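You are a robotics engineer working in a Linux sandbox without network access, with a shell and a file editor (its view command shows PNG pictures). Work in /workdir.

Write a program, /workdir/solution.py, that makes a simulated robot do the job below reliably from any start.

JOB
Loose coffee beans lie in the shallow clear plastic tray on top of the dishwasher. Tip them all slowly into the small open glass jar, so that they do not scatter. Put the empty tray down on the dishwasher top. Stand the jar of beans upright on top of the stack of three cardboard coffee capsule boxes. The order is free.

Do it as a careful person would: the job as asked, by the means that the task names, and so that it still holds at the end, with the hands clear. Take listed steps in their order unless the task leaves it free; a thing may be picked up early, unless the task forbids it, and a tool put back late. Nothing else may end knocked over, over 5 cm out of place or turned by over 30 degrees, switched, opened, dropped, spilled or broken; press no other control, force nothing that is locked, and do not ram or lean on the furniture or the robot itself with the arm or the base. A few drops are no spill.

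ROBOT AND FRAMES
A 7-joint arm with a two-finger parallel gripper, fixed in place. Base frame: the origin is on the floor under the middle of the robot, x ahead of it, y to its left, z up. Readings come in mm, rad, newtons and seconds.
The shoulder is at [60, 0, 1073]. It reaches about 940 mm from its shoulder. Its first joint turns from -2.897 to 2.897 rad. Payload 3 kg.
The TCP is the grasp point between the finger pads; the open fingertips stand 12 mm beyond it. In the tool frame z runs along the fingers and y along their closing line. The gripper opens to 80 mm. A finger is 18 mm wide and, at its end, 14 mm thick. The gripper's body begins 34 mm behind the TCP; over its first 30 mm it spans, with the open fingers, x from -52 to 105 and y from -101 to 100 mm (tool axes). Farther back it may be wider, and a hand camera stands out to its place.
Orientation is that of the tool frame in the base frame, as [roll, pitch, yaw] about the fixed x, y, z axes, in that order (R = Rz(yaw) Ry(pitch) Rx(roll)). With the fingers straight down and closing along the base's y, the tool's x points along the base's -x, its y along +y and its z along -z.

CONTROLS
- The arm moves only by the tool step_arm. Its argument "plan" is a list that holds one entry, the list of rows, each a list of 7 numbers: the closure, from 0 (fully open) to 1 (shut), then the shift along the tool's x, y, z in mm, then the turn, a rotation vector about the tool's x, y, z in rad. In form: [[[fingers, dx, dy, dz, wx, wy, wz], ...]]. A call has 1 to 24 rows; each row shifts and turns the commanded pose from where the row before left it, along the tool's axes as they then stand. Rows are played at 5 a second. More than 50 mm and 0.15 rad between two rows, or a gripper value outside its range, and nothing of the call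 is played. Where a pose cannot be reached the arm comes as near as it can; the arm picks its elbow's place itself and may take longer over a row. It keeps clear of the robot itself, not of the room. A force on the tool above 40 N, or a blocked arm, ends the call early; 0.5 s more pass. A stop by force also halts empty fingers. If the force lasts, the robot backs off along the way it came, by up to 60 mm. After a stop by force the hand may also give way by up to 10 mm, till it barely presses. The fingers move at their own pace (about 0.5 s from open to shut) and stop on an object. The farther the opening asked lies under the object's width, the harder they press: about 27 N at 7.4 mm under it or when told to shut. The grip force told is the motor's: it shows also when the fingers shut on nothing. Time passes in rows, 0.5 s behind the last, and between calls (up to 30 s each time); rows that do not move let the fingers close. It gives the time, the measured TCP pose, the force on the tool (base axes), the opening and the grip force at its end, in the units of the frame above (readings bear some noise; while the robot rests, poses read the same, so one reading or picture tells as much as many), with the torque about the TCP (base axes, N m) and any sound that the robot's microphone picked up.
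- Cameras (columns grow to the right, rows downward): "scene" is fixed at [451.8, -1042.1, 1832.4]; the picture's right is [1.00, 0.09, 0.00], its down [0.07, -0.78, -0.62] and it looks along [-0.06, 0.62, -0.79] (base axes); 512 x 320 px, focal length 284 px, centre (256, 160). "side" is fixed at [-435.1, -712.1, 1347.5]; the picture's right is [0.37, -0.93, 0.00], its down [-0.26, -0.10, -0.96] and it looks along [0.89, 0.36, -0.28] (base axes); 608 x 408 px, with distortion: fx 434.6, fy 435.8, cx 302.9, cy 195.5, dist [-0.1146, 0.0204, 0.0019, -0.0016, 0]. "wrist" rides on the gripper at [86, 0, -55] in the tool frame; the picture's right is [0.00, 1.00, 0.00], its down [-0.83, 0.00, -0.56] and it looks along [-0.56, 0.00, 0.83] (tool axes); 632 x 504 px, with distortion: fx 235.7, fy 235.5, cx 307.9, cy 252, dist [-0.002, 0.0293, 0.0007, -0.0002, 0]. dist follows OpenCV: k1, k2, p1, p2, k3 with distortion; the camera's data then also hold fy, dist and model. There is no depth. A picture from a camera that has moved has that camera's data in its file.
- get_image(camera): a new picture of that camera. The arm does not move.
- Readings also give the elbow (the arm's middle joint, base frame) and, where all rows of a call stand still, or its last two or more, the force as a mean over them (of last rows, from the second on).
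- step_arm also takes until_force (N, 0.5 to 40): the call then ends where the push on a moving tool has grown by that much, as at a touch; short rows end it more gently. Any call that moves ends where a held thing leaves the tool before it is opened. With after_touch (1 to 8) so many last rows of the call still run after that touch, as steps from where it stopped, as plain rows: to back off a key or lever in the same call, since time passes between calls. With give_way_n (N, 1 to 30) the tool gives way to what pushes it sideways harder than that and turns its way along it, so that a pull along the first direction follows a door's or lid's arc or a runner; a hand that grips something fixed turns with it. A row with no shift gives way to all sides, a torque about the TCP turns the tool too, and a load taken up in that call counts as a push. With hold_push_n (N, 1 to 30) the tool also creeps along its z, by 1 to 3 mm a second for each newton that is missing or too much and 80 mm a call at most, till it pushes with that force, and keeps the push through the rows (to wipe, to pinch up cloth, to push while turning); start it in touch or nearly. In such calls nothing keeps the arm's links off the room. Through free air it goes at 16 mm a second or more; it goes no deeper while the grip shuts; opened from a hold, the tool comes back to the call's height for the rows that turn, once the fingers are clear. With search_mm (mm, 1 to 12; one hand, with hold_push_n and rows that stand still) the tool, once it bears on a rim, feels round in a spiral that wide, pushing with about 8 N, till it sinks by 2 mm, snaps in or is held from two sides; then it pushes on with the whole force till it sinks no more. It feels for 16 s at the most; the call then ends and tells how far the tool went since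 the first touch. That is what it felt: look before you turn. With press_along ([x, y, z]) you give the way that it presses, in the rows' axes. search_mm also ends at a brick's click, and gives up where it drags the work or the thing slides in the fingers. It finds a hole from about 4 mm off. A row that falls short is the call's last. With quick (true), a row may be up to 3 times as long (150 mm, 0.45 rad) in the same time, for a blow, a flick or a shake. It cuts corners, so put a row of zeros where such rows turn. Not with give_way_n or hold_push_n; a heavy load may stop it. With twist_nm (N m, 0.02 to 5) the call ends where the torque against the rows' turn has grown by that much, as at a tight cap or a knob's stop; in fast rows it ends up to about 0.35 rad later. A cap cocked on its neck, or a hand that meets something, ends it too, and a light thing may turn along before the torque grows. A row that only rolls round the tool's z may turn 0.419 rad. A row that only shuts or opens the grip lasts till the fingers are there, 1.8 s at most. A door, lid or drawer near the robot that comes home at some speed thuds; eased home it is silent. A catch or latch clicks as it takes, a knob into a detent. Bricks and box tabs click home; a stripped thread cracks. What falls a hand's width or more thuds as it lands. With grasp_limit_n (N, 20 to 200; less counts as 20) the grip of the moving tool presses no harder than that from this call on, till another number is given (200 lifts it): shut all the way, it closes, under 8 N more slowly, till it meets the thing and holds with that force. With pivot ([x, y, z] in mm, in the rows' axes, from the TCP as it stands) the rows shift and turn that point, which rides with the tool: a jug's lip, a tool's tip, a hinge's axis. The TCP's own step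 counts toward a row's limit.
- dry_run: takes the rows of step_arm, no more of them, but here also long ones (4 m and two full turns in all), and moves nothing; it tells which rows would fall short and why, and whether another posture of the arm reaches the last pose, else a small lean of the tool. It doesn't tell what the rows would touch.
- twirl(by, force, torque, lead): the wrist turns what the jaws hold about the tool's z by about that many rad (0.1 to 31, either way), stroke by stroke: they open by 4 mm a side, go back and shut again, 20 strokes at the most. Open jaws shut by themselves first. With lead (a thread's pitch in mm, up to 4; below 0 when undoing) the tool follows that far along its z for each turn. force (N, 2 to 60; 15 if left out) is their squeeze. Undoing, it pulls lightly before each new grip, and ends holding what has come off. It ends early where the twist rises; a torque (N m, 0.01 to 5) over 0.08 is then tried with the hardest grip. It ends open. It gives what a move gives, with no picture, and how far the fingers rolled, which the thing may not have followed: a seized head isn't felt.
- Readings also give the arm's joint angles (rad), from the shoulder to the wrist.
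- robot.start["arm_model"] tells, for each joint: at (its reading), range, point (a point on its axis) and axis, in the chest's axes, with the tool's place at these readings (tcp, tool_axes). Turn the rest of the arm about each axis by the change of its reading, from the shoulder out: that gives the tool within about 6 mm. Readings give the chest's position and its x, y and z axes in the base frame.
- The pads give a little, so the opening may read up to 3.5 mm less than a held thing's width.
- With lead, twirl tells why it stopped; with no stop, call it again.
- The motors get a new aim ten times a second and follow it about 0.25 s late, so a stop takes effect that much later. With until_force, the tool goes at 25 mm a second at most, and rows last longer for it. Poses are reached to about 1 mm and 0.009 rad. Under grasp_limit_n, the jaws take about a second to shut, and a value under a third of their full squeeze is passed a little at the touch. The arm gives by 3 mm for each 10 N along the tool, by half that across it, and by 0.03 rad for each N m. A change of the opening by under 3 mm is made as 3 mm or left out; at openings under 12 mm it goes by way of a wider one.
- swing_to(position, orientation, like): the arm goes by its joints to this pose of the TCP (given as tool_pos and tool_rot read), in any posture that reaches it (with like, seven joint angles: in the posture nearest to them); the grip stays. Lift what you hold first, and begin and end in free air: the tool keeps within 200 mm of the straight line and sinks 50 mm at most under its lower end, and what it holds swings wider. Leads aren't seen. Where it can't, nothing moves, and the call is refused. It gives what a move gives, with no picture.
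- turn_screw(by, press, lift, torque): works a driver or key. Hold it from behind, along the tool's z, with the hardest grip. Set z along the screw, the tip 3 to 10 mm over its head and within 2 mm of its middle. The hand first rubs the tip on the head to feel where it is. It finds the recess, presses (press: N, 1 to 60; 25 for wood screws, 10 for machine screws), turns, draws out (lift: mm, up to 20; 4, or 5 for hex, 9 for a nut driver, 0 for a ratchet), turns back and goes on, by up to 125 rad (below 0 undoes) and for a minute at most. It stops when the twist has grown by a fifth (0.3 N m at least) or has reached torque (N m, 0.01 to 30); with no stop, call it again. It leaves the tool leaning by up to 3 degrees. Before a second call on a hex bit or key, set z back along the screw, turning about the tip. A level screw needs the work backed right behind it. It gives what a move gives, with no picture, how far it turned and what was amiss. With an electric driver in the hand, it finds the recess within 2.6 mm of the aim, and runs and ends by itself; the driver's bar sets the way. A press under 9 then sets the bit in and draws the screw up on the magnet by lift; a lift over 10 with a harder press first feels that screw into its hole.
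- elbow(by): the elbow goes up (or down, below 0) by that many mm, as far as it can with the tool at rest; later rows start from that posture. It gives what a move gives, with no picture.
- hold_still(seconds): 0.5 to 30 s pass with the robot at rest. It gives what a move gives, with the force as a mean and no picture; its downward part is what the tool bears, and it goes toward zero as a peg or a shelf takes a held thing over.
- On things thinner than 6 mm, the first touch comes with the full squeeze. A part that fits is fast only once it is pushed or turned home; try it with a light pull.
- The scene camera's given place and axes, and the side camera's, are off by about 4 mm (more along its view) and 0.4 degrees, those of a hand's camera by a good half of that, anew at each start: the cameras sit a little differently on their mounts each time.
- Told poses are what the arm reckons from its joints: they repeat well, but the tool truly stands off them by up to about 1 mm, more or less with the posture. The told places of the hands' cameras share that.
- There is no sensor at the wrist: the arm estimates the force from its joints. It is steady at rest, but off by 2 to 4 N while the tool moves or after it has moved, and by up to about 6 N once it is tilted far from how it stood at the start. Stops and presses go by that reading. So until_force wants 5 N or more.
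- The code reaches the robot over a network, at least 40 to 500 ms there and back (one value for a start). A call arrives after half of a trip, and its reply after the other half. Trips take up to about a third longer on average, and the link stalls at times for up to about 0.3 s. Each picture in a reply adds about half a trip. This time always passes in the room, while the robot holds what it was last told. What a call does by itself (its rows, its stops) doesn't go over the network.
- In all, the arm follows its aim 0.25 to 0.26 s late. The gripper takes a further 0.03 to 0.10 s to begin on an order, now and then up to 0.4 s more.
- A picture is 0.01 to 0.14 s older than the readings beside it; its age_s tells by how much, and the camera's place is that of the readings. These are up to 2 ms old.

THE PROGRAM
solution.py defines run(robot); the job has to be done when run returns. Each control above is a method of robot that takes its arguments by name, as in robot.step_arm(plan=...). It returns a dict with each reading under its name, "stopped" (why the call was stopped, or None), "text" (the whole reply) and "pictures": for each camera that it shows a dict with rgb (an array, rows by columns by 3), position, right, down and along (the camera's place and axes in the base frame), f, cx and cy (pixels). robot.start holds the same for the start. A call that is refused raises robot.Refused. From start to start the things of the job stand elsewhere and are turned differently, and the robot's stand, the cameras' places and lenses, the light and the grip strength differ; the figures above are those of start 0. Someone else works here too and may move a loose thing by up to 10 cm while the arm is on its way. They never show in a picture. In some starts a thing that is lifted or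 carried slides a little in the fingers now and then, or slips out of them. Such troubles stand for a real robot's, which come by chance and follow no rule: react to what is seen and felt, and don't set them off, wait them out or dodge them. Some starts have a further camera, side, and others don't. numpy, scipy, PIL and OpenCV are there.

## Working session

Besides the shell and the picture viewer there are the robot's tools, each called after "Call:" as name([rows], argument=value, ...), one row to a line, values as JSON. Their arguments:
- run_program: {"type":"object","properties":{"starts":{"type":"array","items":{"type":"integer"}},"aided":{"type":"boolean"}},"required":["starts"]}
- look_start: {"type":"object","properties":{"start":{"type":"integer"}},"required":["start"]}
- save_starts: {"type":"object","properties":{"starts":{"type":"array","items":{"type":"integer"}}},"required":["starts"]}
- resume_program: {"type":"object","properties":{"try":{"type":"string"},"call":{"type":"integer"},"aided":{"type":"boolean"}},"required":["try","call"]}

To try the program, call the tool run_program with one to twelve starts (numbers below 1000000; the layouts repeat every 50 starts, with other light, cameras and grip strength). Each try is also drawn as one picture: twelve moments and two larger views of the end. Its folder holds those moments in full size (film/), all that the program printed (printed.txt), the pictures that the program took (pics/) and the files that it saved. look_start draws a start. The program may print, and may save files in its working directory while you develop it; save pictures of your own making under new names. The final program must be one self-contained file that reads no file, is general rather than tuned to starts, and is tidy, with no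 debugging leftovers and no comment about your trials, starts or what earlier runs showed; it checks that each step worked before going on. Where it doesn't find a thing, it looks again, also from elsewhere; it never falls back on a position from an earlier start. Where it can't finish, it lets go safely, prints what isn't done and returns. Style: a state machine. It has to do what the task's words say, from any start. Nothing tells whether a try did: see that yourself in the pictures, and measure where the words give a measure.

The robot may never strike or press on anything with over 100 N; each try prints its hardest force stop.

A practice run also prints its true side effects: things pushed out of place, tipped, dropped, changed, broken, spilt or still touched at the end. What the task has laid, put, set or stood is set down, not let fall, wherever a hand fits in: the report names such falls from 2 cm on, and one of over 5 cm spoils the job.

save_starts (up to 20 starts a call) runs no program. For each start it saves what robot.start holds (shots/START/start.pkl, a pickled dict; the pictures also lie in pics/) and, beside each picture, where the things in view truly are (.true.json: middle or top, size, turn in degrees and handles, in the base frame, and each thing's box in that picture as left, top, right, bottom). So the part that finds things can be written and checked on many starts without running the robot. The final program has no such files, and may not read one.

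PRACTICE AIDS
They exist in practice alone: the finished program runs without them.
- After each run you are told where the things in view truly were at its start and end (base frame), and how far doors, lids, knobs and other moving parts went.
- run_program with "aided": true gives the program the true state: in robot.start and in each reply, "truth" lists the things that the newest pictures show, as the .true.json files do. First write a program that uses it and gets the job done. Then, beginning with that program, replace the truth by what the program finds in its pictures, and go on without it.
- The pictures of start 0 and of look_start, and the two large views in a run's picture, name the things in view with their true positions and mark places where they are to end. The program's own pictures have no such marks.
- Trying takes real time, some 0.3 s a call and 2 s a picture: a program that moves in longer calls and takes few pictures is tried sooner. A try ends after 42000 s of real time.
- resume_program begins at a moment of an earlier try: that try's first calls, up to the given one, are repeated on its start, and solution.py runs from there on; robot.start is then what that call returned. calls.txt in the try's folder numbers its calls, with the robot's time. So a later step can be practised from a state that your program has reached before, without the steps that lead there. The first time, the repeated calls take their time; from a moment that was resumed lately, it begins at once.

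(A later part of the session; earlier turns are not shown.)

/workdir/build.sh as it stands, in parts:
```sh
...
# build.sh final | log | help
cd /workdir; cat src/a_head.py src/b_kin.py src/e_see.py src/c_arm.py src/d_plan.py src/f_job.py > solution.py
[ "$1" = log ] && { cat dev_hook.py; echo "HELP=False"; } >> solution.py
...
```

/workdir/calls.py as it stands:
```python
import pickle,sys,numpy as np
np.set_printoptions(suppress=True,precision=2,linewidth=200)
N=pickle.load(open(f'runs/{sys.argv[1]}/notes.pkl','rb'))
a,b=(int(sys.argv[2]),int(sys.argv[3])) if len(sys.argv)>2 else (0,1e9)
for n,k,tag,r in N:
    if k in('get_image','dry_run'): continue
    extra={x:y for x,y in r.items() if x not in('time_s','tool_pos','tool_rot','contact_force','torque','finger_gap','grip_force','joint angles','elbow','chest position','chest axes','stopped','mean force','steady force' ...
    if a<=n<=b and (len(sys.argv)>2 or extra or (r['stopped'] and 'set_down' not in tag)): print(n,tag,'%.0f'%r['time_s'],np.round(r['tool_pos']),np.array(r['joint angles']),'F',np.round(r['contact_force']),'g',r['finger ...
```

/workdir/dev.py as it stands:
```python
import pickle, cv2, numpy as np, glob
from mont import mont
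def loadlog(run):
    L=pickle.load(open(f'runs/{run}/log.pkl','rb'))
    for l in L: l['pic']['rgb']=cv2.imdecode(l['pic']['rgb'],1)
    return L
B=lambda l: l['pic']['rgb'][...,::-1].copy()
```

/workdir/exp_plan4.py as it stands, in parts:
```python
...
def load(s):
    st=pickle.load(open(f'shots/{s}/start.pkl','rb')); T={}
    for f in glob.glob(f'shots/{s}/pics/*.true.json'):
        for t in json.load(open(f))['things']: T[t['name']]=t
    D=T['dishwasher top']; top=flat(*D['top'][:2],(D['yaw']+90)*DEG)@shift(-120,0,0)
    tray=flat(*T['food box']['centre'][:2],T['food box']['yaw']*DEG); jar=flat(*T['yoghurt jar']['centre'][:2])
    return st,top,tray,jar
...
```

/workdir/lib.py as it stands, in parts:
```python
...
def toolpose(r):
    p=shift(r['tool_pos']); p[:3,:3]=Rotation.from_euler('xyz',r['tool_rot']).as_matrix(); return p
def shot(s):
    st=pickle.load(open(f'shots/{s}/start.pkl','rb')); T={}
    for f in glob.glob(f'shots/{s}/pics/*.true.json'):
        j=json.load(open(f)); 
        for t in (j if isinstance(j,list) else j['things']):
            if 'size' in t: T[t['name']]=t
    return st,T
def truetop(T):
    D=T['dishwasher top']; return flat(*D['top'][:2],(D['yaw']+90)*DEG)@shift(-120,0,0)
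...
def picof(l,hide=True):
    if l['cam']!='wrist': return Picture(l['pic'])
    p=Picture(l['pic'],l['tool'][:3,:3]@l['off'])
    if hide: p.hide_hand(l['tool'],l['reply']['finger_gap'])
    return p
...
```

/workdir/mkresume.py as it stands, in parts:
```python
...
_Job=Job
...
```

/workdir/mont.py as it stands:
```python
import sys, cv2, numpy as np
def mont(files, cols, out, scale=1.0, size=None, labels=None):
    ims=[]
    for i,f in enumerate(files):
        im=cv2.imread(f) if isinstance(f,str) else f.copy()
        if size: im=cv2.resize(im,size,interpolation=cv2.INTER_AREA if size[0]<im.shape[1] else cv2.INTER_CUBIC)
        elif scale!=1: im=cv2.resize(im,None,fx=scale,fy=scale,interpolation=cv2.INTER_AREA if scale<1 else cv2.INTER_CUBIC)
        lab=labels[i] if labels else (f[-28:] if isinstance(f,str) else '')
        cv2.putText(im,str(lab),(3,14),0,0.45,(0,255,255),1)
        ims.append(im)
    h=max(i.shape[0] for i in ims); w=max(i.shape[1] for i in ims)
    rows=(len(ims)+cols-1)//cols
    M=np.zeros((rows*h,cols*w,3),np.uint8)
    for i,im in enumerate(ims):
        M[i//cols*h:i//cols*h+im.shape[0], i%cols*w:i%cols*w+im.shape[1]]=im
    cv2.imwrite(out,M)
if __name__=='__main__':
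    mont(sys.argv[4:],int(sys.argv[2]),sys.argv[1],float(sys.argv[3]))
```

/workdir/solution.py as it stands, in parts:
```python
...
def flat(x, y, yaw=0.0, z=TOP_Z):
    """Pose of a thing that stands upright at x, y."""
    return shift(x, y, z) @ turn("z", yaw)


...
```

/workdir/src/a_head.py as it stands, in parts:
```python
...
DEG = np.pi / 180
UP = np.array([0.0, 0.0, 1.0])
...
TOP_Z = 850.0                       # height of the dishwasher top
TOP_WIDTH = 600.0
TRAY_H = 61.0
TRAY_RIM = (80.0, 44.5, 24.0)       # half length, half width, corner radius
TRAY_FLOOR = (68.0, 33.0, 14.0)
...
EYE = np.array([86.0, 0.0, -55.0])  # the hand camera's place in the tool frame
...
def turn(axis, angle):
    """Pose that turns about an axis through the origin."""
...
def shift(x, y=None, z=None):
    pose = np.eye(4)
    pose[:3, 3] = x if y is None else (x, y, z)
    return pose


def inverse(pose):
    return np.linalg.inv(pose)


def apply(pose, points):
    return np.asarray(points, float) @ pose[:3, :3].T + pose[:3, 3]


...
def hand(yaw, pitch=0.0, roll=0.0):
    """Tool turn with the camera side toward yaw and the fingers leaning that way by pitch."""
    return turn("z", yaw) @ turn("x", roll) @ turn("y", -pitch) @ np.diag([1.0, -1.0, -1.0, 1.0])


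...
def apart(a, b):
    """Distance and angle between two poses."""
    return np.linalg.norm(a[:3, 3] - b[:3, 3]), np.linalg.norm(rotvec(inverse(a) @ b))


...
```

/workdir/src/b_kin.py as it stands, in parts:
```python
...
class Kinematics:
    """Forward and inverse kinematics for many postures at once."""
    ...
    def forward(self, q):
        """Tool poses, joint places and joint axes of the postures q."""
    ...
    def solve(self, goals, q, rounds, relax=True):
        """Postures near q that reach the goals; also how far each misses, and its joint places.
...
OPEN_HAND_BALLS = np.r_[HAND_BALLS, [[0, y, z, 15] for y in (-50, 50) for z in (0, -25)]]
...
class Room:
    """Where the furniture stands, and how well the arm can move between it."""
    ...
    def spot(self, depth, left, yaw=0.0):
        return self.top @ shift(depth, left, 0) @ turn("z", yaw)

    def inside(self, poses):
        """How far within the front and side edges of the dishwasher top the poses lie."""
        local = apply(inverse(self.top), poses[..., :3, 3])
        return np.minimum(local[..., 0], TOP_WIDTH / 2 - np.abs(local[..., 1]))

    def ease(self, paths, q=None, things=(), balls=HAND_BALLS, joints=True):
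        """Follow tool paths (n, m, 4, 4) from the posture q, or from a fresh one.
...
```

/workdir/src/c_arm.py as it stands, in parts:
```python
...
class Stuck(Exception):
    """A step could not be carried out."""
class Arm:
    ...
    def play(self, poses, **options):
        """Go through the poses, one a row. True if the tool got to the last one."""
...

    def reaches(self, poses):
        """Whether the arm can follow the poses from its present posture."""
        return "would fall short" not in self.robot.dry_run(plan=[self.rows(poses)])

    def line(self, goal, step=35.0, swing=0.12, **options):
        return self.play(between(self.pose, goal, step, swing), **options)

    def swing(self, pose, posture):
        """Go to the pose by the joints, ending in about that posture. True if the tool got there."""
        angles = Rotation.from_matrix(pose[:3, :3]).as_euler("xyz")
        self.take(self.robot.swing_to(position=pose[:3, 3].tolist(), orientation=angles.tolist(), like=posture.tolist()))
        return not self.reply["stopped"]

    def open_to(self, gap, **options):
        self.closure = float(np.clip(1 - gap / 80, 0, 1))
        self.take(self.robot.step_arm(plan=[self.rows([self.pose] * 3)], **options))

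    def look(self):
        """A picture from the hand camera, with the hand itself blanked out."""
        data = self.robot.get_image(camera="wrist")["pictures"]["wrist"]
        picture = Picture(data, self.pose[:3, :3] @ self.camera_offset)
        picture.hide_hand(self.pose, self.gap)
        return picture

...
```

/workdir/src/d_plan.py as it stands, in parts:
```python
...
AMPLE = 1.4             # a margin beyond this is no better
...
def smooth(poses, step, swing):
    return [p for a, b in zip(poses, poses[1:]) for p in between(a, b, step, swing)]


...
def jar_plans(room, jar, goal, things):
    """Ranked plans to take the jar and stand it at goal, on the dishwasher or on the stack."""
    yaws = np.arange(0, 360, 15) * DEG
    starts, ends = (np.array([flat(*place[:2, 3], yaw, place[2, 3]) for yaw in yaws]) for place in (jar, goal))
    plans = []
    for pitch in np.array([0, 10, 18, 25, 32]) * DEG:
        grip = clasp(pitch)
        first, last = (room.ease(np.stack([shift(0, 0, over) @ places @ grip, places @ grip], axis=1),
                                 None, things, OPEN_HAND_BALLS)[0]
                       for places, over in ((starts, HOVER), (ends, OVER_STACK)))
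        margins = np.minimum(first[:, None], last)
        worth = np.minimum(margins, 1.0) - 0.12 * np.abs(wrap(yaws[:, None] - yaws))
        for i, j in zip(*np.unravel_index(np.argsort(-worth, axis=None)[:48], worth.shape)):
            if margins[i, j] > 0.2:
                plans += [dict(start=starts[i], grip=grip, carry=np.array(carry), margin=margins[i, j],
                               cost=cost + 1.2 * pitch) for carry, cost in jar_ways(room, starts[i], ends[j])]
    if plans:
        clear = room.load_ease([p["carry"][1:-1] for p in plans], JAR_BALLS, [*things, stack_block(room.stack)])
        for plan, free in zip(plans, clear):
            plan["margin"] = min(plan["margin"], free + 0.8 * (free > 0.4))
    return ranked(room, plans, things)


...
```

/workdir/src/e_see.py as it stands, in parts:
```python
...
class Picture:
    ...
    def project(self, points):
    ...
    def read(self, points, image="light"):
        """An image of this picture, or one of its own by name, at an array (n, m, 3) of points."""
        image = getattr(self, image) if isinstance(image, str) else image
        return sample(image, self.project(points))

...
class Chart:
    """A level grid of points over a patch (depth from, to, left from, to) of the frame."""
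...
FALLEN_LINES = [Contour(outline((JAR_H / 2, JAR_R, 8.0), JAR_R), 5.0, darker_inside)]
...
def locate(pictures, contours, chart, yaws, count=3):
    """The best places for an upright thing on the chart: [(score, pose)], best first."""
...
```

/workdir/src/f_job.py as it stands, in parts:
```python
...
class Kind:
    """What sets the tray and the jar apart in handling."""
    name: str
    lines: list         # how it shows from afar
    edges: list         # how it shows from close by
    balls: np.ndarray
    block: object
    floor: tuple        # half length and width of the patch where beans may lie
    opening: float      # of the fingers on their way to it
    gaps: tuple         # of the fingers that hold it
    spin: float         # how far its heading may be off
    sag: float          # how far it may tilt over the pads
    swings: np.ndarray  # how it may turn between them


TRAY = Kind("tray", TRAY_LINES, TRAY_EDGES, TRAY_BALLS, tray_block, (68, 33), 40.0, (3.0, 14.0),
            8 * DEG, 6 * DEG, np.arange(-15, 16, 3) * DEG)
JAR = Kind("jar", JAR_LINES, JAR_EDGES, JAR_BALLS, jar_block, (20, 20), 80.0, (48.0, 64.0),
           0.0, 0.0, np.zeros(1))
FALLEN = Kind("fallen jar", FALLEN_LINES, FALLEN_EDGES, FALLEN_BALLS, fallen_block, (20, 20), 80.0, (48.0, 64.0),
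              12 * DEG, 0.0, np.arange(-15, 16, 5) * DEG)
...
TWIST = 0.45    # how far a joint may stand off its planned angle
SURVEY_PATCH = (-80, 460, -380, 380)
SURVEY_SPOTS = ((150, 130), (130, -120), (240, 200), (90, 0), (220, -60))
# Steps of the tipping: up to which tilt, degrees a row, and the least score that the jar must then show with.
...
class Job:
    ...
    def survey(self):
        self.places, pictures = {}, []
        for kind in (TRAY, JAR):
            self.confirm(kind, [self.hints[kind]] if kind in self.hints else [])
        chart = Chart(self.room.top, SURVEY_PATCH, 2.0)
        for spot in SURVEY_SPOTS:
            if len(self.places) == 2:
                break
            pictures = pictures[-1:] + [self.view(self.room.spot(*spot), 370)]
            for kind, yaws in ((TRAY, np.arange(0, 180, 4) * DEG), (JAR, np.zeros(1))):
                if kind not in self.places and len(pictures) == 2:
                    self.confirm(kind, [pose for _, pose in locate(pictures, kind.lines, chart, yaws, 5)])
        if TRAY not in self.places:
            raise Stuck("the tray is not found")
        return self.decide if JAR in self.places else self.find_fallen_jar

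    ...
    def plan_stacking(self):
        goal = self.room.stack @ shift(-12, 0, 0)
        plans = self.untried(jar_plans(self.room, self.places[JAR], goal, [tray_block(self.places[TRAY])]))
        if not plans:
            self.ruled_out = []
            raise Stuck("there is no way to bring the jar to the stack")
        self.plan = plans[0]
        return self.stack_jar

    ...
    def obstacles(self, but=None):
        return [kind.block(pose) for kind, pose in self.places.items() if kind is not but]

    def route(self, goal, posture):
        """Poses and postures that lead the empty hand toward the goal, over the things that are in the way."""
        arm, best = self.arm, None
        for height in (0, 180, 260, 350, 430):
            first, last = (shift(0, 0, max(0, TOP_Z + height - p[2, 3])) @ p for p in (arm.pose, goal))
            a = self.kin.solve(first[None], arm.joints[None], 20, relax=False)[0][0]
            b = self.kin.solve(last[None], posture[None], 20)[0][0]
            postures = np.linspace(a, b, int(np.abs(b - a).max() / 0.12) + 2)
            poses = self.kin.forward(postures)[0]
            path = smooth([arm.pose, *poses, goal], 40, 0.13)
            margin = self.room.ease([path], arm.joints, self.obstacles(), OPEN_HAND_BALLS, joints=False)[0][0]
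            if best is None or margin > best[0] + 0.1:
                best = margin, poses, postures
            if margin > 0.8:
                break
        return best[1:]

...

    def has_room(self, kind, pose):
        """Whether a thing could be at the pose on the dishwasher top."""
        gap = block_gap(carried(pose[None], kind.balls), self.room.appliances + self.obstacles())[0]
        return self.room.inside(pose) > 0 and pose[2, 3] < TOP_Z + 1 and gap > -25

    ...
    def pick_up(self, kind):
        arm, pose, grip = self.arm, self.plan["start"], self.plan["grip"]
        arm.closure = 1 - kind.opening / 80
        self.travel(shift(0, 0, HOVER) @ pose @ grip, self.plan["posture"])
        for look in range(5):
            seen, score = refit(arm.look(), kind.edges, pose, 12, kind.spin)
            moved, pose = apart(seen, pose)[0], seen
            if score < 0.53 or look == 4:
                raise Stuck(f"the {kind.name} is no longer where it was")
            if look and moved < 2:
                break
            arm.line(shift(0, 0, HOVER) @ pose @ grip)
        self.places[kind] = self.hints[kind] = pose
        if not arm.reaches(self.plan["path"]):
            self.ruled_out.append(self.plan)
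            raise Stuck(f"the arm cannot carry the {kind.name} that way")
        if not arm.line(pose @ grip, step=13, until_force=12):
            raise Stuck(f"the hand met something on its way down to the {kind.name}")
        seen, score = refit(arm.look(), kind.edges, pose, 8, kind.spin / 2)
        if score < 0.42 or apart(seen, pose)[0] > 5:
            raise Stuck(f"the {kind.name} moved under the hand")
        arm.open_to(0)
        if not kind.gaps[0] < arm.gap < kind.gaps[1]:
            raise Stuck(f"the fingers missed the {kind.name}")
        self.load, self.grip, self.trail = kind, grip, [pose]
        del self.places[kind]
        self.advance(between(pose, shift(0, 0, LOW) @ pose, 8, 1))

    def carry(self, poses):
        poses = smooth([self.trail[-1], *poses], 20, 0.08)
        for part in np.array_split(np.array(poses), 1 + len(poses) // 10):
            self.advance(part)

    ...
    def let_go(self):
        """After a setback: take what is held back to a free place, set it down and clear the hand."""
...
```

```bash
cd /workdir
python3 - <<'E'
def sub(f,a,b):
    s=open(f).read(); assert s.count(a)==1,(f,a,s.count(a)); open(f,'w').write(s.replace(a,b))
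f='src/f_job.py'
s=open(f).read()
a=s.index("    def route(self"); b=s.index("    def has_room(self")
s=s[:a]+'''    def clearance(self, path):
        return self.room.ease([path], self.arm.joints, self.obstacles(), OPEN_HAND_BALLS, joints=False)[0][0]

    def route(self, goal, posture):
        """Poses and postures that lead the empty hand toward the goal, over the things that are in the way."""
        arm, best = self.arm, None
        for height in (0, 180, 260, 350, 430):
            first, last = (shift(0, 0, max(0, TOP_Z + height - p[2, 3])) @ p for p in (arm.pose, goal))
            a = self.kin.solve(first[None], arm.joints[None], 20, relax=False)[0][0]
            b = self.kin.solve(last[None], posture[None], 20)[0][0]
            postures = np.linspace(a, b, int(np.abs(b - a).max() / 0.12) + 2)
            poses = self.kin.forward(postures)[0]
            margin = self.clearance(smooth([arm.pose, *poses, goal], 40, 0.13))
            if best is None or margin > best[0] + 0.1:
                best = margin, poses, postures
            if margin > 0.8:
                break
        if best[0] < min(0.15, self.clearance([arm.pose]) - 0.1):
            raise Stuck("there is no clear way for the hand")
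        return best[1:]

    def travel(self, goal, posture):
        """Bring the empty hand to the goal. If the arm falls short or ends up twisted, go again by its joints."""
        arm = self.arm
        path = smooth([arm.pose, *self.route(goal, posture)[0], goal], 40, 0.13)
        arrived = arm.play(path)
        if arm.in_touch():
            k = int(np.argmin([np.dot(apart(pose, arm.pose), (1, 100)) for pose in path]))
            arm.play(path[max(0, k - 3):k][::-1])
            raise Stuck("the hand met something on its way")
        if not arrived or np.abs(arm.joints - posture).max() > TWIST:
            poses, postures = self.route(goal, posture)
            stages = list(zip(poses, postures))[:0:-4][::-1]
            arm.line(poses[0])
            if arm.in_touch() or not (all(arm.swing(*stage) for stage in stages) and arm.line(goal)):
                raise Stuck("the arm did not get to its goal")

    def view(self, place, distance):
        """A picture of the place from above; from farther up where the hand has no room."""
        turns = [hand(yaw * DEG, pitch * DEG) for yaw in range(0, 360, 15) for pitch in (20, 35)]
        for height in (distance, distance + 70, distance + 150):
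            poses = np.array([shift(place[:3, 3] + height * UP) @ t @ shift(-EYE) for t in turns])
            margin, q = self.room.ease(poses[:, None], None, self.obstacles(), OPEN_HAND_BALLS)
            effort = 0.1 * np.abs(q[:, 0] - self.arm.joints).sum(axis=1) + 0.4 * (np.arange(len(poses)) % 2)
            k = np.argmax(np.where(margin > 0.6, np.minimum(margin, AMPLE) - effort, -np.inf))
            if margin[k] > 0.6:
                self.travel(poses[k], q[k, 0])
                return self.arm.look()
        raise Stuck("there is no room for the hand to look from")

'''+s[b:]
open(f,'w').write(s)
sub('src/c_arm.py','''    def reaches(self''','''    def in_touch(self):
        """Whether the last move ended against something."""
        return bool(self.reply["stopped"]) or np.linalg.norm(self.reply["contact_force"]) > 11

    def reaches(self''')
sub('src/c_arm.py','''like=posture.tolist()))
        return not self.reply["stopped"]''','''like=posture.tolist()))
        return not self.in_touch()''')
E
python3 - <<'E'
from lib import *
F=[]
for d in glob.glob('runs/01[2-8]*'):
    try: N=pickle.load(open(d+'/notes.pkl','rb'))
    except Exception: continue
    F+=[np.linalg.norm(r['contact_force']) for n,k,t,r in N if k in('step_arm','swing_to') and t.endswith('travel')]
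print(len(F),np.percentile(F,[50,90,99,100]))
# are the standard views feasible everywhere?
bad=0
for s in range(50):
    st,T=shot(s)
    if 'dishwasher top' not in T: continue
    room=Room(Kinematics(st),truetop(T)); turns=[hand(y*DEG,p*DEG) for y in range(0,360,15) for p in (20,35)]
    V=[(room.spot(150,0),500),*[(room.spot(*x),370) for x in SURVEY_SPOTS],*[(room.stack@shift(o),260) for o in((-110,0,0),(-170,-60,0),(-80,60,0),(-150,0,0),(-110,60,0))]]
    m=[room.ease(np.array([shift(p[:3,3]+d*UP)@t@shift(-EYE) for t in turns])[:,None],None,[],OPEN_HAND_BALLS)[0].max() for p,d in V]
    if min(m)<0.8: print(s,np.round(m,1))
L=loadlog('019_start62'); ims=[]
for l in L:
    if l['cam']=='wrist' and l['call'] in(17,19,21,15): ims.append(cv2.resize(l['pic']['rgb'][...,::-1],None,fx=.8,fy=.8)); print(l['call'],l['name'])
cv2.imwrite('v/b.png',np.hstack(ims[:3]) if ims else np.zeros((9,9)))
print([(l['call'],l['name']) for l in L[:14]])
E
```

```text
674 [1.93 3.47 5.23 7.49]
[(0, 'start'), (2, 'survey/confirm/view'), (4, 'survey/view'), (6, 'survey/view'), (8, 'survey/confirm/view'), (10, 'survey/view'), (12, 'survey/view'), (14, 'survey/view'), (16, 'find_fallen_jar/view'), (18, 'find_fallen_jar/view'), (20, 'find_fallen_jar/view'), (22, 'find_fallen_jar/view'), (24, 'survey/confirm/view'), (26, 'survey/view')][ WARN:0@14.769] global loadsave.cpp:1063 imwrite_ Unsupported depth image for selected encoder is fallbacked to CV_8U.
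```

```bash
cd /workdir && python3 - <<'E'
from lib import *
L=loadlog('019_start62'); ims=[]; P=[]
for l in L:
    if l['call'] in(16,18,20):
        l['tool']=toolpose(l['reply']); l['off']=np.array([1.6,-.7,0]); P.append(picof(l)); ims.append(cv2.resize(l['pic']['rgb'][...,::-1],None,fx=.8,fy=.8))
cv2.imwrite('v/b.png',np.hstack(ims))
top=L[-1]['top']
for pics,name in ((P,'019'),):
    print([(round(s,2),np.round(apply(inverse(top),p[:3,3])[:2]).tolist()) for s,p in locate(pics,FALLEN_LINES,Chart(top,(-20,460,-330,480),2.0),np.arange(0,180,15)*DEG,8)])
L=loadlog('018_start62'); P=[]
for l in L:
    if l['cam']=='wrist' and l['call']>102 and l['name']=='survey/view' and len(P)<3:
        l['tool']=toolpose(l['reply']); l['off']=np.array([1.6,-.7,0]); P.append(picof(l))
print([(round(s,2),np.round(apply(inverse(top),p[:3,3])[:2]).tolist()) for s,p in locate(P,FALLEN_LINES,Chart(top,(-20,460,-330,480),2.0),np.arange(0,180,15)*DEG,8)])
E
```

```text
[(np.float32(0.56), [288.0, 47.0]), (np.float32(0.55), [171.0, -10.0]), (np.float32(0.53), [271.0, 34.0]), (np.float32(0.51), [201.0, 370.0]), (np.float32(0.48), [265.0, -1.0]), (np.float32(0.48), [309.0, 42.0]), (np.float32(0.47), [286.0, -9.0]), (np.float32(0.43), [344.0, 40.0])]
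[(np.float32(0.73), [226.0, 121.0]), (np.float32(0.68), [233.0, 103.0]), (np.float32(0.63), [257.0, 147.0]), (np.float32(0.62), [246.0, 125.0]), (np.float32(0.53), [276.0, 35.0]), (np.float32(0.52), [175.0, -15.0]), (np.float32(0.5), [299.0, 48.0]), (np.float32(0.43), [341.0, 39.0])]
```

View /workdir/v/b.png

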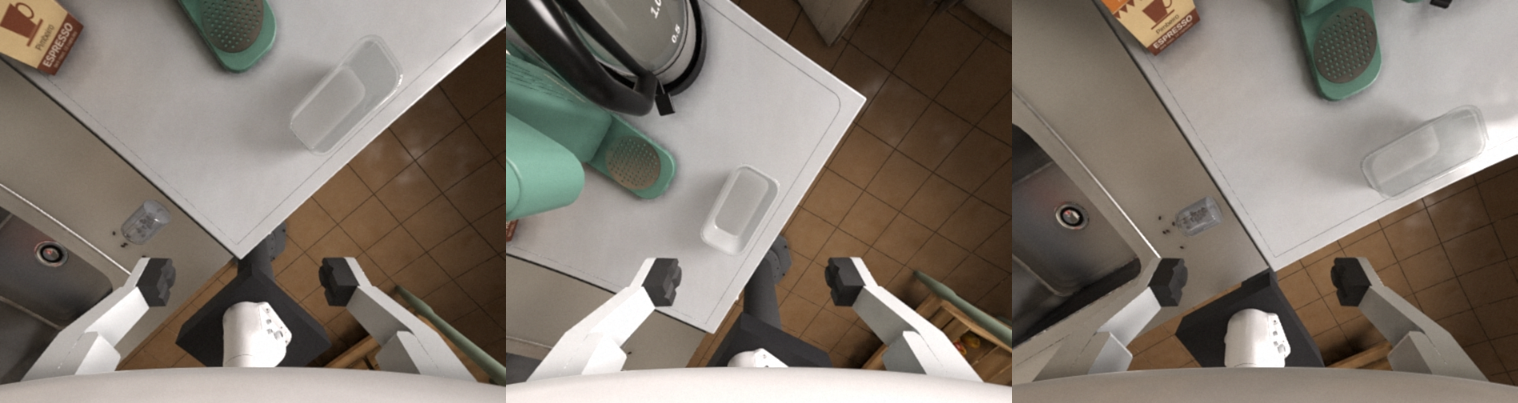

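```bash
cd /workdir && python3 - <<'E'
def sub(f,a,b):
    s=open(f).read(); assert s.count(a)==1,(f,a,s.count(a)); open(f,'w').write(s.replace(a,b))
f='src/f_job.py'
sub(f,"    gaps: tuple         # of the fingers that hold it\n","    squeeze: float      # the opening asked for to hold it\n    gaps: tuple         # of the fingers that hold it\n")
sub(f,"(68, 33), 40.0, (3.0, 14.0)","(68, 33), 40.0, 0.0, (3.0, 14.0)")
sub(f,"jar_block, (20, 20), 80.0, (48.0, 64.0)","jar_block, (20, 20), 80.0, 55.0, (48.0, 64.0)")
sub(f,"fallen_block, (20, 20), 80.0, (48.0, 64.0)","fallen_block, (20, 20), 80.0, 55.0, (48.0, 64.0)")
sub(f,"        arm.open_to(0)\n        if not kind.gaps[0] < arm.gap < kind.gaps[1]:","        arm.open_to(kind.squeeze)\n        if not arm.holds(*kind.gaps):")
sub(f,"        if not kind.gaps[0] < arm.gap < kind.gaps[1]:\n            self.load = None","        if not arm.holds(*kind.gaps):\n            self.load = None")
sub('src/c_arm.py','''    def in_touch(self''','''    def holds(self, narrowest, widest):
        """Whether the fingers press on something of that width."""
        return narrowest < self.gap < widest and self.reply["grip_force"] > 5

    def in_touch(self''')
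E
cat > slip.sh <<'E'
python3 mkresume.py 018_start62 89 "s.pours=1; s.has_beans={TRAY:False,JAR:True}; s.stack_seen=True; s.places={TRAY:flat(368,-522,-90*DEG),JAR:flat(412,-275)}; JAR.squeeze=$1; $2" 014_start62
cat >> solution.py <<'X'
    def check_grip(s):
        try: return _Job.check_grip(s)
        finally: print(' grip',np.round(s.arm.pose[:3,3]),'pitch %.0f'%(np.arccos(-s.arm.pose[2,2])/DEG),s.arm.gap,s.arm.reply['grip_force'],SPY.T['yoghurt jar']['centre'])
SETBACKS=1
X
E
bash slip.sh 55; python3 calls.py 018_start62 84 90 | cut -c1-100; sed -n 130,135p runs/018_start62/calls.txt
```

```text
1485 solution.py
84 survey/confirm/view/travel 219 [ 455. -316. 1009.] [-0.8   0.15  0.12  2.    0.02  1.34  0.1 ] F 
86 survey/confirm/view/travel 225 [ 338. -575. 1009.] [-1.09  0.47 -0.14  1.56  0.33  1.36  0.77] F 
88 find_stack/view/travel 231 [ 630. -307. 1296.] [-0.64  0.31  0.04  1.12  0.33  1.64  1.8 ] F [ 0.
90 stack_jar/pick_up/travel 240 [ 517. -337. 1149.] [-0.68 -0.1   0.03  2.04  0.03  0.98 -0.96] F [0
130 225.4 s step_arm
131 225.6 s get_image
132 231.2 s step_arm
133 231.4 s get_image
134 240.2 s step_arm
135 245.7 s step_arm
```

Call:
resume_program(try="018_start62", call=133, aided=true)

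```text
start 62: the program ran to its end; ended at 287 s after 30 calls; force stops 0; side effects: none; picture: runs/020_start62/film.png
truly, at the start (base frame, mm): food box middle [338.0, -605.0, 880.0], turned -168.0 degrees; yoghurt jar middle [431.0, -344.0, 885.0], turned -10.0 degrees; dishwasher top top [385.0, -490.0, 850.0], turned -90.0 degrees; sealed box of medium roast capsules middle [788.0, -267.0, 1072.0], turned -90.0 degrees
truly, at the end (base frame, mm): food box middle [365.0, -513.0, 880.0], turned -90.0 degrees; yoghurt jar middle [774.0, -264.0, 1152.0], turned 53.0 degrees; dishwasher top top [385.0, -490.0, 850.0], turned -90.0 degrees; sealed box of medium roast capsules middle [792.0, -268.0, 1072.0], turned -90.0 degrees; capsule lid middle [600.0, -492.0, 1099.0], turned to -0.0 degrees (shut 0.0, open 85.0); coffee machine power button middle [715.0, -476.0, 1098.0], slid to -0.0 (shut 0.0, open 3.0); coffee machine plug middle [895.0, -249.0, 1121.0], turned -90.0 degrees; coffee machine espresso button middle [711.0, -506.0, 1098.0], slid to -0.0 (shut 0.0, open 3.0); dishwasher plug middle [895.0, -324.0, 1121.0], turned -90.0 degrees; sealed box of mild roast capsules middle [790.0, -270.0, 983.0], turned -89.0 degrees; coffee machine lungo button middle [707.0, -537.0, 1098.0], slid to -0.0 (shut 0.0, open 3.0); kettle plug middle [895.0, -398.0, 1121.0], turned -90.0 degrees; water tank lid middle [784.0, -516.0, 1093.0], turned -90.0 degrees; coffee machine middle [669.0, -501.0, 973.0], turned -97.0 degrees
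truly, parts that move: kettle switch turns from 0 (shut) to 14 (open) degrees: 0 at the start, 0 to 0 on the way, 0 at the end; dishwasher programme dial turns from 0 (shut) to 120 (open) degrees: 0 at the start, 0 to 0 on the way, 0 at the end; capsule lid turns from 0 (shut) to 85 (open) degrees: -0 at the start, -0 to -0 on the way, -0 at the end; kettle lid turns from 0 (shut) to 82 (open) degrees: -0 at the start, -0 to -0 on the way, -0 at the end; coffee machine lungo button slides from 0 (shut) to 3 (open) mm: -0 at the start, -0 to -0 on the way, -0 at the end; coffee machine espresso button slides from 0 (shut) to 3 (open) mm: -0 at the start, -0 to -0 on the way, -0 at the end; dishwasher door turns from 0 (shut) to 88 (open) degrees: 0 at the start, 0 to 0 on the way, 0 at the end; coffee machine power button slides from 0 (shut) to 3 (open) mm: -0 at the start, -0 to -0 on the way, -0 at the end
 grip [ 410. -273.  919.] pitch 32 58.4 20.6 [410.0, -276.0, 907.0]
 grip [ 491. -302.  990.] pitch 32 58.4 20.0 [492.0, -305.0, 979.0]
 grip [ 490. -302. 1168.] pitch 32 58.4 20.6 [491.0, -304.0, 1157.0]
 grip [ 614. -284. 1203.] pitch 32 58.4 20.8 [615.0, -287.0, 1191.0]
 grip [ 772. -262. 1203.] pitch 32 58.4 20.0 [773.0, -264.0, 1192.0]
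 grip [ 771. -263. 1159.] pitch 32 58.0 18.7 [774.0, -264.0, 1150.0]
```

```bash
cd /workdir
python3 - <<'E'
def sub(f,a,b,n=1):
    s=open(f).read(); assert s.count(a)==n,(f,a,s.count(a)); open(f,'w').write(s.replace(a,b))
f='src/f_job.py'
sub(f,"40.0, 0.0, (3.0, 14.0)","40.0, 4.0")
sub(f,"80.0, 55.0, (48.0, 64.0)","80.0, 55.0",2)
sub(f,"    gaps: tuple         # of the fingers that hold it\n","")
sub(f,"arm.holds(*kind.gaps)","arm.holds()",2)
sub(f,"goal = self.room.stack @ shift(-12, 0, 0)","goal = self.room.stack @ shift(-18, 0, 0)")
sub('src/c_arm.py','''    def holds(self, narrowest, widest):
        """Whether the fingers press on something of that width."""
        return narrowest < self.gap < widest and self.reply["grip_force"] > 5
''','''    def holds(self):
        """Whether the fingers have stopped on something a little wider than the opening asked for."""
        return 1 < self.gap - 80 * (1 - self.closure) < 10
''')
sub('src/d_plan.py',"np.array([0, 10, 18, 25, 32]) * DEG","np.array([0, 5, 10, 18, 25, 32]) * DEG")
sub('src/d_plan.py',"cost + 1.2 * pitch","cost + 2.0 * pitch")
sub(f,"        chart = Chart(self.room.top, SURVEY_PATCH, 2.0)\n        for _, pose in locate(pictures, FALLEN","        chart = Chart(self.room.top, (-20, 460, -330, 470), 2.0)\n        for _, pose in locate(pictures, FALLEN")
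sub(f,"Chart(self.room.top, SURVEY_PATCH, 2.0)","Chart(self.room.top, (-80, 460, -380, 380), 2.0)")
sub(f,"SURVEY_PATCH = (-80, 460, -380, 380)\n","")
sub(f,'''        """Whether a thing could be at the pose on the dishwasher top."""''','''        """Whether a thing could be at the pose, on the dishwasher top or on the counter beside it."""''')
sub(f,"        return self.room.inside(pose) > 0 and pose[2, 3] < TOP_Z + 1 and gap > -25","        return self.room.inside(pose, SINK_EDGE) > 0 and pose[2, 3] < TOP_Z + 1 and gap > -25")
sub('src/b_kin.py','''    def inside(self, poses):
        """How far within the front and side edges of the dishwasher top the poses lie."""
        local = apply(inverse(self.top), poses[..., :3, 3])
        return np.minimum(local[..., 0], TOP_WIDTH / 2 - np.abs(local[..., 1]))''','''    def inside(self, pose, left=TOP_WIDTH / 2):
        """How far the pose lies within the front and right edges of the dishwasher top, and the given left edge."""
        depth, side, _ = apply(inverse(self.top), pose[:3, 3])
        return min(depth, TOP_WIDTH / 2 + side, left - side)''')
sub('src/a_head.py',"TOP_WIDTH = 600.0\n","TOP_WIDTH = 600.0\nSINK_EDGE = 440.0                   # the counter goes on level this far to the left of the top's middle\n")
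E
cat > topple.sh <<'E'
# topple.sh U V SPIN_DEG [RUN CALL BASE_RUN]
python3 mkresume.py ${4:-018_start62} ${5:-89} "s.pours=1; s.has_beans={TRAY:False,JAR:True}; s.stack_seen=True; s.survey(); s.topple($1,$2,$3*DEG)" ${6:-${4:-014_start62}}
cat >> solution.py <<'X'
    def topple(s,u,v,spin):
        s.plan=jar_plans(s.room,s.places[JAR],s.room.spot(u,v),s.obstacles(but=JAR))[0]
        s.pick_up(JAR); s.carry(s.plan['carry'][1:-1]); a=s.arm
        P=a.pose; a.line(shift(P[:3,3])@turn('z',spin)@shift(-P[:3,3])@P)
        a.line(shift(0,0,5)@a.pose@turn('y',62*DEG)); print(' mouth yaw %.0f'%(np.arctan2(-a.pose[1,2],-a.pose[0,2])/DEG),'tool x z %.2f'%a.pose[2,0])
        a.open_to(80); a.line(shift(0,0,120)@a.pose); s.load=None; s.places={}
SETBACKS=3
X
E
python3 - <<'E'
from lib import *
P=hand(0)@turn('y',62*DEG); print(P[:3,0],P[:3,2])
E
bash topple.sh 130 150 0
```

```text
[0.47 0.   0.88] [ 0.88  0.   -0.47]
1484 solution.py
```

Call:
resume_program(try="018_start62", call=133, aided=true)

```text
start 62: the program ran to its end; ended at 262 s after 18 calls; force stops 0; side effects: yoghurt jar is still touched; picture: runs/021_start62/film.png
truly, at the start (base frame, mm): food box middle [338.0, -605.0, 880.0], turned -168.0 degrees; yoghurt jar middle [431.0, -344.0, 885.0], turned -10.0 degrees; dishwasher top top [385.0, -490.0, 850.0], turned -90.0 degrees; sealed box of medium roast capsules middle [788.0, -267.0, 1072.0], turned -90.0 degrees
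truly, at the end (base frame, mm): food box middle [365.0, -513.0, 880.0], turned -90.0 degrees; yoghurt jar middle [392.0, -341.0, 885.0], turned -12.0 degrees; dishwasher top top [385.0, -490.0, 850.0], turned -90.0 degrees; sealed box of medium roast capsules middle [788.0, -267.0, 1072.0], turned -90.0 degrees; dishwasher programme dial middle [256.0, -268.0, 790.0], turned to 0.0 degrees (shut 0.0, open 120.0); kettle switch middle [552.0, -607.0, 888.0], turned to 0.0 degrees (shut 0.0, open 14.0); capsule lid middle [600.0, -492.0, 1099.0], turned to -0.0 degrees (shut 0.0, open 85.0); coffee machine middle [669.0, -501.0, 973.0], turned -97.0 degrees; glass kettle middle [601.0, -661.0, 973.0], turned 132.0 degrees; sealed box of dark roast capsules middle [788.0, -267.0, 894.0], turned -89.0 degrees; coffee machine espresso button middle [711.0, -506.0, 1098.0], slid to -0.0 (shut 0.0, open 3.0); sealed box of mild roast capsules middle [788.0, -269.0, 983.0], turned -89.0 degrees; coffee machine lungo button middle [707.0, -537.0, 1098.0], slid to -0.0 (shut 0.0, open 3.0); kettle base middle [625.0, -688.0, 861.0], turned 132.0 degrees; coffee machine water tank middle [784.0, -516.0, 977.0], turned -90.0 degrees; kettle lid middle [622.0, -686.0, 1074.0], turned to -0.0 degrees (shut 0.0, open 82.0)
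truly, parts that move: capsule lid turns from 0 (shut) to 85 (open) degrees: -0 at the start, -0 to -0 on the way, -0 at the end; coffee machine power button slides from 0 (shut) to 3 (open) mm: -0 at the start, -0 to -0 on the way, -0 at the end; coffee machine espresso button slides from 0 (shut) to 3 (open) mm: -0 at the start, -0 to -0 on the way, -0 at the end; coffee machine lungo button slides from 0 (shut) to 3 (open) mm: -0 at the start, -0 to -0 on the way, -0 at the end; kettle switch turns from 0 (shut) to 14 (open) degrees: 0 at the start, 0 to 0 on the way, 0 at the end; kettle lid turns from 0 (shut) to 82 (open) degrees: -0 at the start, -0 to -0 on the way, -0 at the end; dishwasher programme dial turns from 0 (shut) to 120 (open) degrees: 0 at the start, 0 to 0 on the way, 0 at the end
_
    s.pours=1; s.has_beans={TRAY:False,JAR:True}; s.stack_seen=True; s.survey(); s.topple(130,150,0*DEG)
                                                                                 ~~~~~~~~^^^^^^^^^^^^^^^
  File "solution.py", line 1500, in topple
    s.pick_up(JAR); s.carry(s.plan['carry'][1:-1]); a=s.arm
                    ~~~~~~~^^^^^^^^^^^^^^^^^^^^^^^
  File "solution.py", line 1349, in carry
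    self.advance(part)
    ~~~~~~~~~~~~^^^^^^
  File "solution.py", line 1360, in advance
    raise Stuck(f"the {kind.name} slid in the fingers")
<run_path>.Stuck: the jar slid in the fingers
```

```bash
cd /workdir && python3 - <<'E'
s=open('topple.sh').read()
s=s.replace("s.survey(); ","").replace('''        s.plan=jar_plans(s.room,s.places[JAR],s.room.spot(u,v),s.obstacles(but=JAR))[0]
        s.pick_up(JAR); s.carry(s.plan['carry'][1:-1]); a=s.arm
''','''        a=s.arm
        while True:
            try:
                s.survey(); s.plan=jar_plans(s.room,s.places[JAR],s.room.spot(u,v),s.obstacles(but=JAR))[0]
                s.pick_up(JAR); s.carry(s.plan['carry'][1:-1]); break
            except Stuck as e: print(' prelude',e); s.let_go()
''').replace("s.load=None; s.places={}","s.load=None; s.places={}; print(' toppled at call',SPY.n)")
open('topple.sh','w').write(s)
E
bash topple.sh 130 150 0
```

```text
1484 solution.py
```

Call:
resume_program(try="018_start62", call=133, aided=true)

```text
start 62: the program ran to its end; ended at 755 s after 293 calls; force stops 0; side effects: yoghurt jar tipped; picture: runs/022_start62/film.png
truly, at the start (base frame, mm): food box middle [338.0, -605.0, 880.0], turned -168.0 degrees; yoghurt jar middle [431.0, -344.0, 885.0], turned -10.0 degrees; dishwasher top top [385.0, -490.0, 850.0], turned -90.0 degrees; sealed box of medium roast capsules middle [788.0, -267.0, 1072.0], turned -90.0 degrees
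truly, at the end (base frame, mm): food box middle [365.0, -513.0, 880.0], turned -90.0 degrees; yoghurt jar middle [372.0, -298.0, 879.0], turned -29.0 degrees; dishwasher top top [385.0, -490.0, 850.0], turned -90.0 degrees; sealed box of medium roast capsules middle [788.0, -267.0, 1072.0], turned -90.0 degrees; dishwasher programme dial middle [256.0, -268.0, 790.0], turned to 0.0 degrees (shut 0.0, open 120.0); capsule lid middle [600.0, -492.0, 1099.0], turned to -0.0 degrees (shut 0.0, open 85.0); kettle switch middle [552.0, -607.0, 888.0], turned to 0.0 degrees (shut 0.0, open 14.0); coffee machine middle [669.0, -501.0, 973.0], turned -97.0 degrees; coffee machine espresso button middle [711.0, -506.0, 1098.0], slid to -0.0 (shut 0.0, open 3.0); sealed box of mild roast capsules middle [788.0, -269.0, 983.0], turned -89.0 degrees; sealed box of dark roast capsules middle [788.0, -267.0, 894.0], turned -89.0 degrees; coffee machine lungo button middle [707.0, -537.0, 1098.0], slid to -0.0 (shut 0.0, open 3.0); glass kettle middle [601.0, -661.0, 973.0], turned 132.0 degrees
truly, parts that move: capsule lid turns from 0 (shut) to 85 (open) degrees: -0 at the start, -0 to -0 on the way, -0 at the end; coffee machine power button slides from 0 (shut) to 3 (open) mm: -0 at the start, -0 to -0 on the way, -0 at the end; coffee machine espresso button slides from 0 (shut) to 3 (open) mm: -0 at the start, -0 to -0 on the way, -0 at the end; coffee machine lungo button slides from 0 (shut) to 3 (open) mm: -0 at the start, -0 to -0 on the way, -0 at the end; kettle switch turns from 0 (shut) to 14 (open) degrees: 0 at the start, 0 to 0 on the way, 0 at the end; kettle lid turns from 0 (shut) to 82 (open) degrees: -0 at the start, -0 to -0 on the way, -0 at the end; dishwasher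 programme dial turns from 0 (shut) to 120 (open) degrees: 0 at the start, 0 to 0 on the way, 0 at the end
 toppled at call 22
 fallen 58 find_fallen_jar 0.68 [ 0. -1.] 91
[(57, np.float64(0.72)), (-123, np.float64(0.73))]
 fallen 72 right_jar/pick_up 0.77 [ 0. -1.] 91
 fallen 74 right_jar/pick_up 0.76 [-0. -1.] 91
 fallen 77 right_jar/pick_up 0.67 [-2.  1.] 91
 fallen 89 right_jar/set_down 0.78 [ 1. -0.] 91
 fallen 95 right_jar/pick_up 0.67 [ 1. -0.] 91
 fallen 97 right_jar/pick_up 0.72 [ 1. -1.] 91
 fallen 100 right_jar/pick_up 0.61 [-2. -2.] 91
 ?held 107 right_jar/carry/advance/check_grip 0.73 5.3 [0.59 0.73 3.04]
right_jar: the fallen jar slid in the fingers
 fallen 113 let_go/set_down 0.71 [-1. -0.] 91
 fallen 143 find_fallen_jar 0.95 [-1. -0.] 91
[(-116, np.float64(0.71)), (63, np.float64(0.67))]
 fallen 158 right_jar/pick_up 0.88 [-0.  0.] 91
 fallen 160 right_jar/pick_up 0.85 [-1.  0.] 91
 fallen 163 right_jar/pick_up 0.63 [-1. -0.] 91
 ?held 168 right_jar/carry/advance/check_grip 0.77 6.1 [ 0.77  0.55 15.09]
 ?held 170 right_jar/carry/advance/check_grip 0.77 6.9 [ 0.77  0.56 10.2 ]
 ?held 172 right_jar/set_down/check_grip 0.60 5.3 [ 0.6   0.57 15.1 ]
 fallen 175 right_jar/set_down 0.82 [-0.  0.] 91
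 fallen 177 right_jar/pick_up 0.70 [2. 0.] 91
 fallen 179 right_jar/pick_up 0.69 [ 1. -1.] 91
 fallen 182 right_jar/pick_up 0.61 [-2. -2.] 91
 ?held 189 right_jar/carry/advance/check_grip 0.71 13.5 [ 0.49  0.71 14.93]
right_jar: the fallen jar slid in the fingers
 ?held 192 let_go/set_down/check_grip 0.44 33.0 [ 0.26  0.44 22.25]
 fallen 195 let_go/set_down 0.70 [ 1. -2.] 91
 ? 209 survey/confirm False 0.45 6.7
 fallen 232 find_fallen_jar 0.80 [ 1. -1.] 91
[(60, np.float64(0.68)), (-120, np.float64(0.74))]
 fallen 245 right_jar/pick_up 0.79 [ 1. -1.] 91
 fallen 247 right_jar/pick_up 0.77 [ 0. -1.] 91
 fallen 250 right_jar/pick_up 0.62 [-1.  1.] 91
 ?held 257 right_jar/carry/advance/check_grip 0.61 6.6 [0.61 0.52 3.81]
 fallen 262 right_jar/set_down 0.79 [ 0. -1.] 91
 fallen 264 right_jar/pick_up 0.73 [ 1. -2.] 91
 fallen 266 right_jar/pick_up 0.71 [ 1. -2.] 91
 fallen 269 right_jar/pick_up 0.63 [-1. -3.] 91
 ?held 278 right_jar/carry/advance/check_grip 0.83 5.4 [0.72 0.83 3.58]
right_jar: the fallen jar slid in the fingers
 ?held 282 let_go/set_down/check_grip 0.76 6.7 [0.76 0.73 9.95]
 ?held 284 let_go/set_down/check_grip 0.76 6.4 [0.76 0.55 3.89]
 ?held 288 let_go/set_down/check_grip 0.75 5.9 [0.75 0.46 2.27]
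 ?held 290 let_go/set_down/check_grip 0.76 6.1 [0.76 0.57 2.95]
 fallen 293 let_go/set_down 0.70 [-1. -1.] 91
not done: the jar is not on the stack
```

```bash
cd /workdir && python3 - <<'E'
from lib import *
L=loadlog('022_start62'); ims=[]
for l in L:
    if l['call'] in(60,64,68,100,103,105,107,189):
        l['tool']=toolpose(l['reply']); l['off']=np.array([1.6,-.7,0]); p=picof(l); im=np.ascontiguousarray(l['pic']['rgb'][...,::-1]); t=l['truth']['yoghurt jar']
        u,v=p.project(np.array(t['centre'])[None])[0]
        print(l['call'],l['name'][-22:],np.round(l['tool'][:3,3]),'pitch %.0f'%(np.arccos(-l['tool'][2,2])/DEG),l['reply']['finger_gap'],t['centre'],t['tilt'],np.round(apply(inverse(l['tool']),t['centre'])))
        ims.append(cv2.resize(cv2.getRectSubPix(im,(260,260),(float(u),float(np.clip(v,130,374)))),(390,390),interpolation=cv2.INTER_CUBIC))
cv2.imwrite('v/b.png',np.vstack([np.hstack(ims[:4]),np.hstack(ims[4:8])]))
E
```

```text
60 find_fallen_jar/view [ 279. -406.  945.] pitch 20 79.8 [392.0, -331.0, 879.0] 91 [ 84. -74. 101.]
64 find_fallen_jar/view [ 332. -348.  944.] pitch 21 79.8 [392.0, -331.0, 879.0] 91 [35. -0. 83.]
68 find_fallen_jar/view [ 429. -244.  944.] pitch 20 79.8 [392.0, -331.0, 879.0] 91 [66. 13. 94.]
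100 right_jar/pick_up [ 368. -306.  885.] pitch 25 80.0 [371.0, -299.0, 879.0] 91 [-4.  1.  9.]
103 _up/advance/check_grip [ 368. -307.  906.] pitch 25 59.6 [372.0, -300.0, 900.0] 92 [-5.  1.  9.]
105 rry/advance/check_grip [ 370. -301.  908.] pitch 5 59.6 [372.0, -296.0, 900.0] 71 [-5.  1.  9.]
107 rry/advance/check_grip [ 371. -302.  909.] pitch 1 59.6 [374.0, -297.0, 900.0] 68 [-5. -0.  9.]
189 rry/advance/check_grip [ 370. -302.  907.] pitch 1 59.6 [373.0, -297.0, 899.0] 67 [-5. -0.  8.]
```

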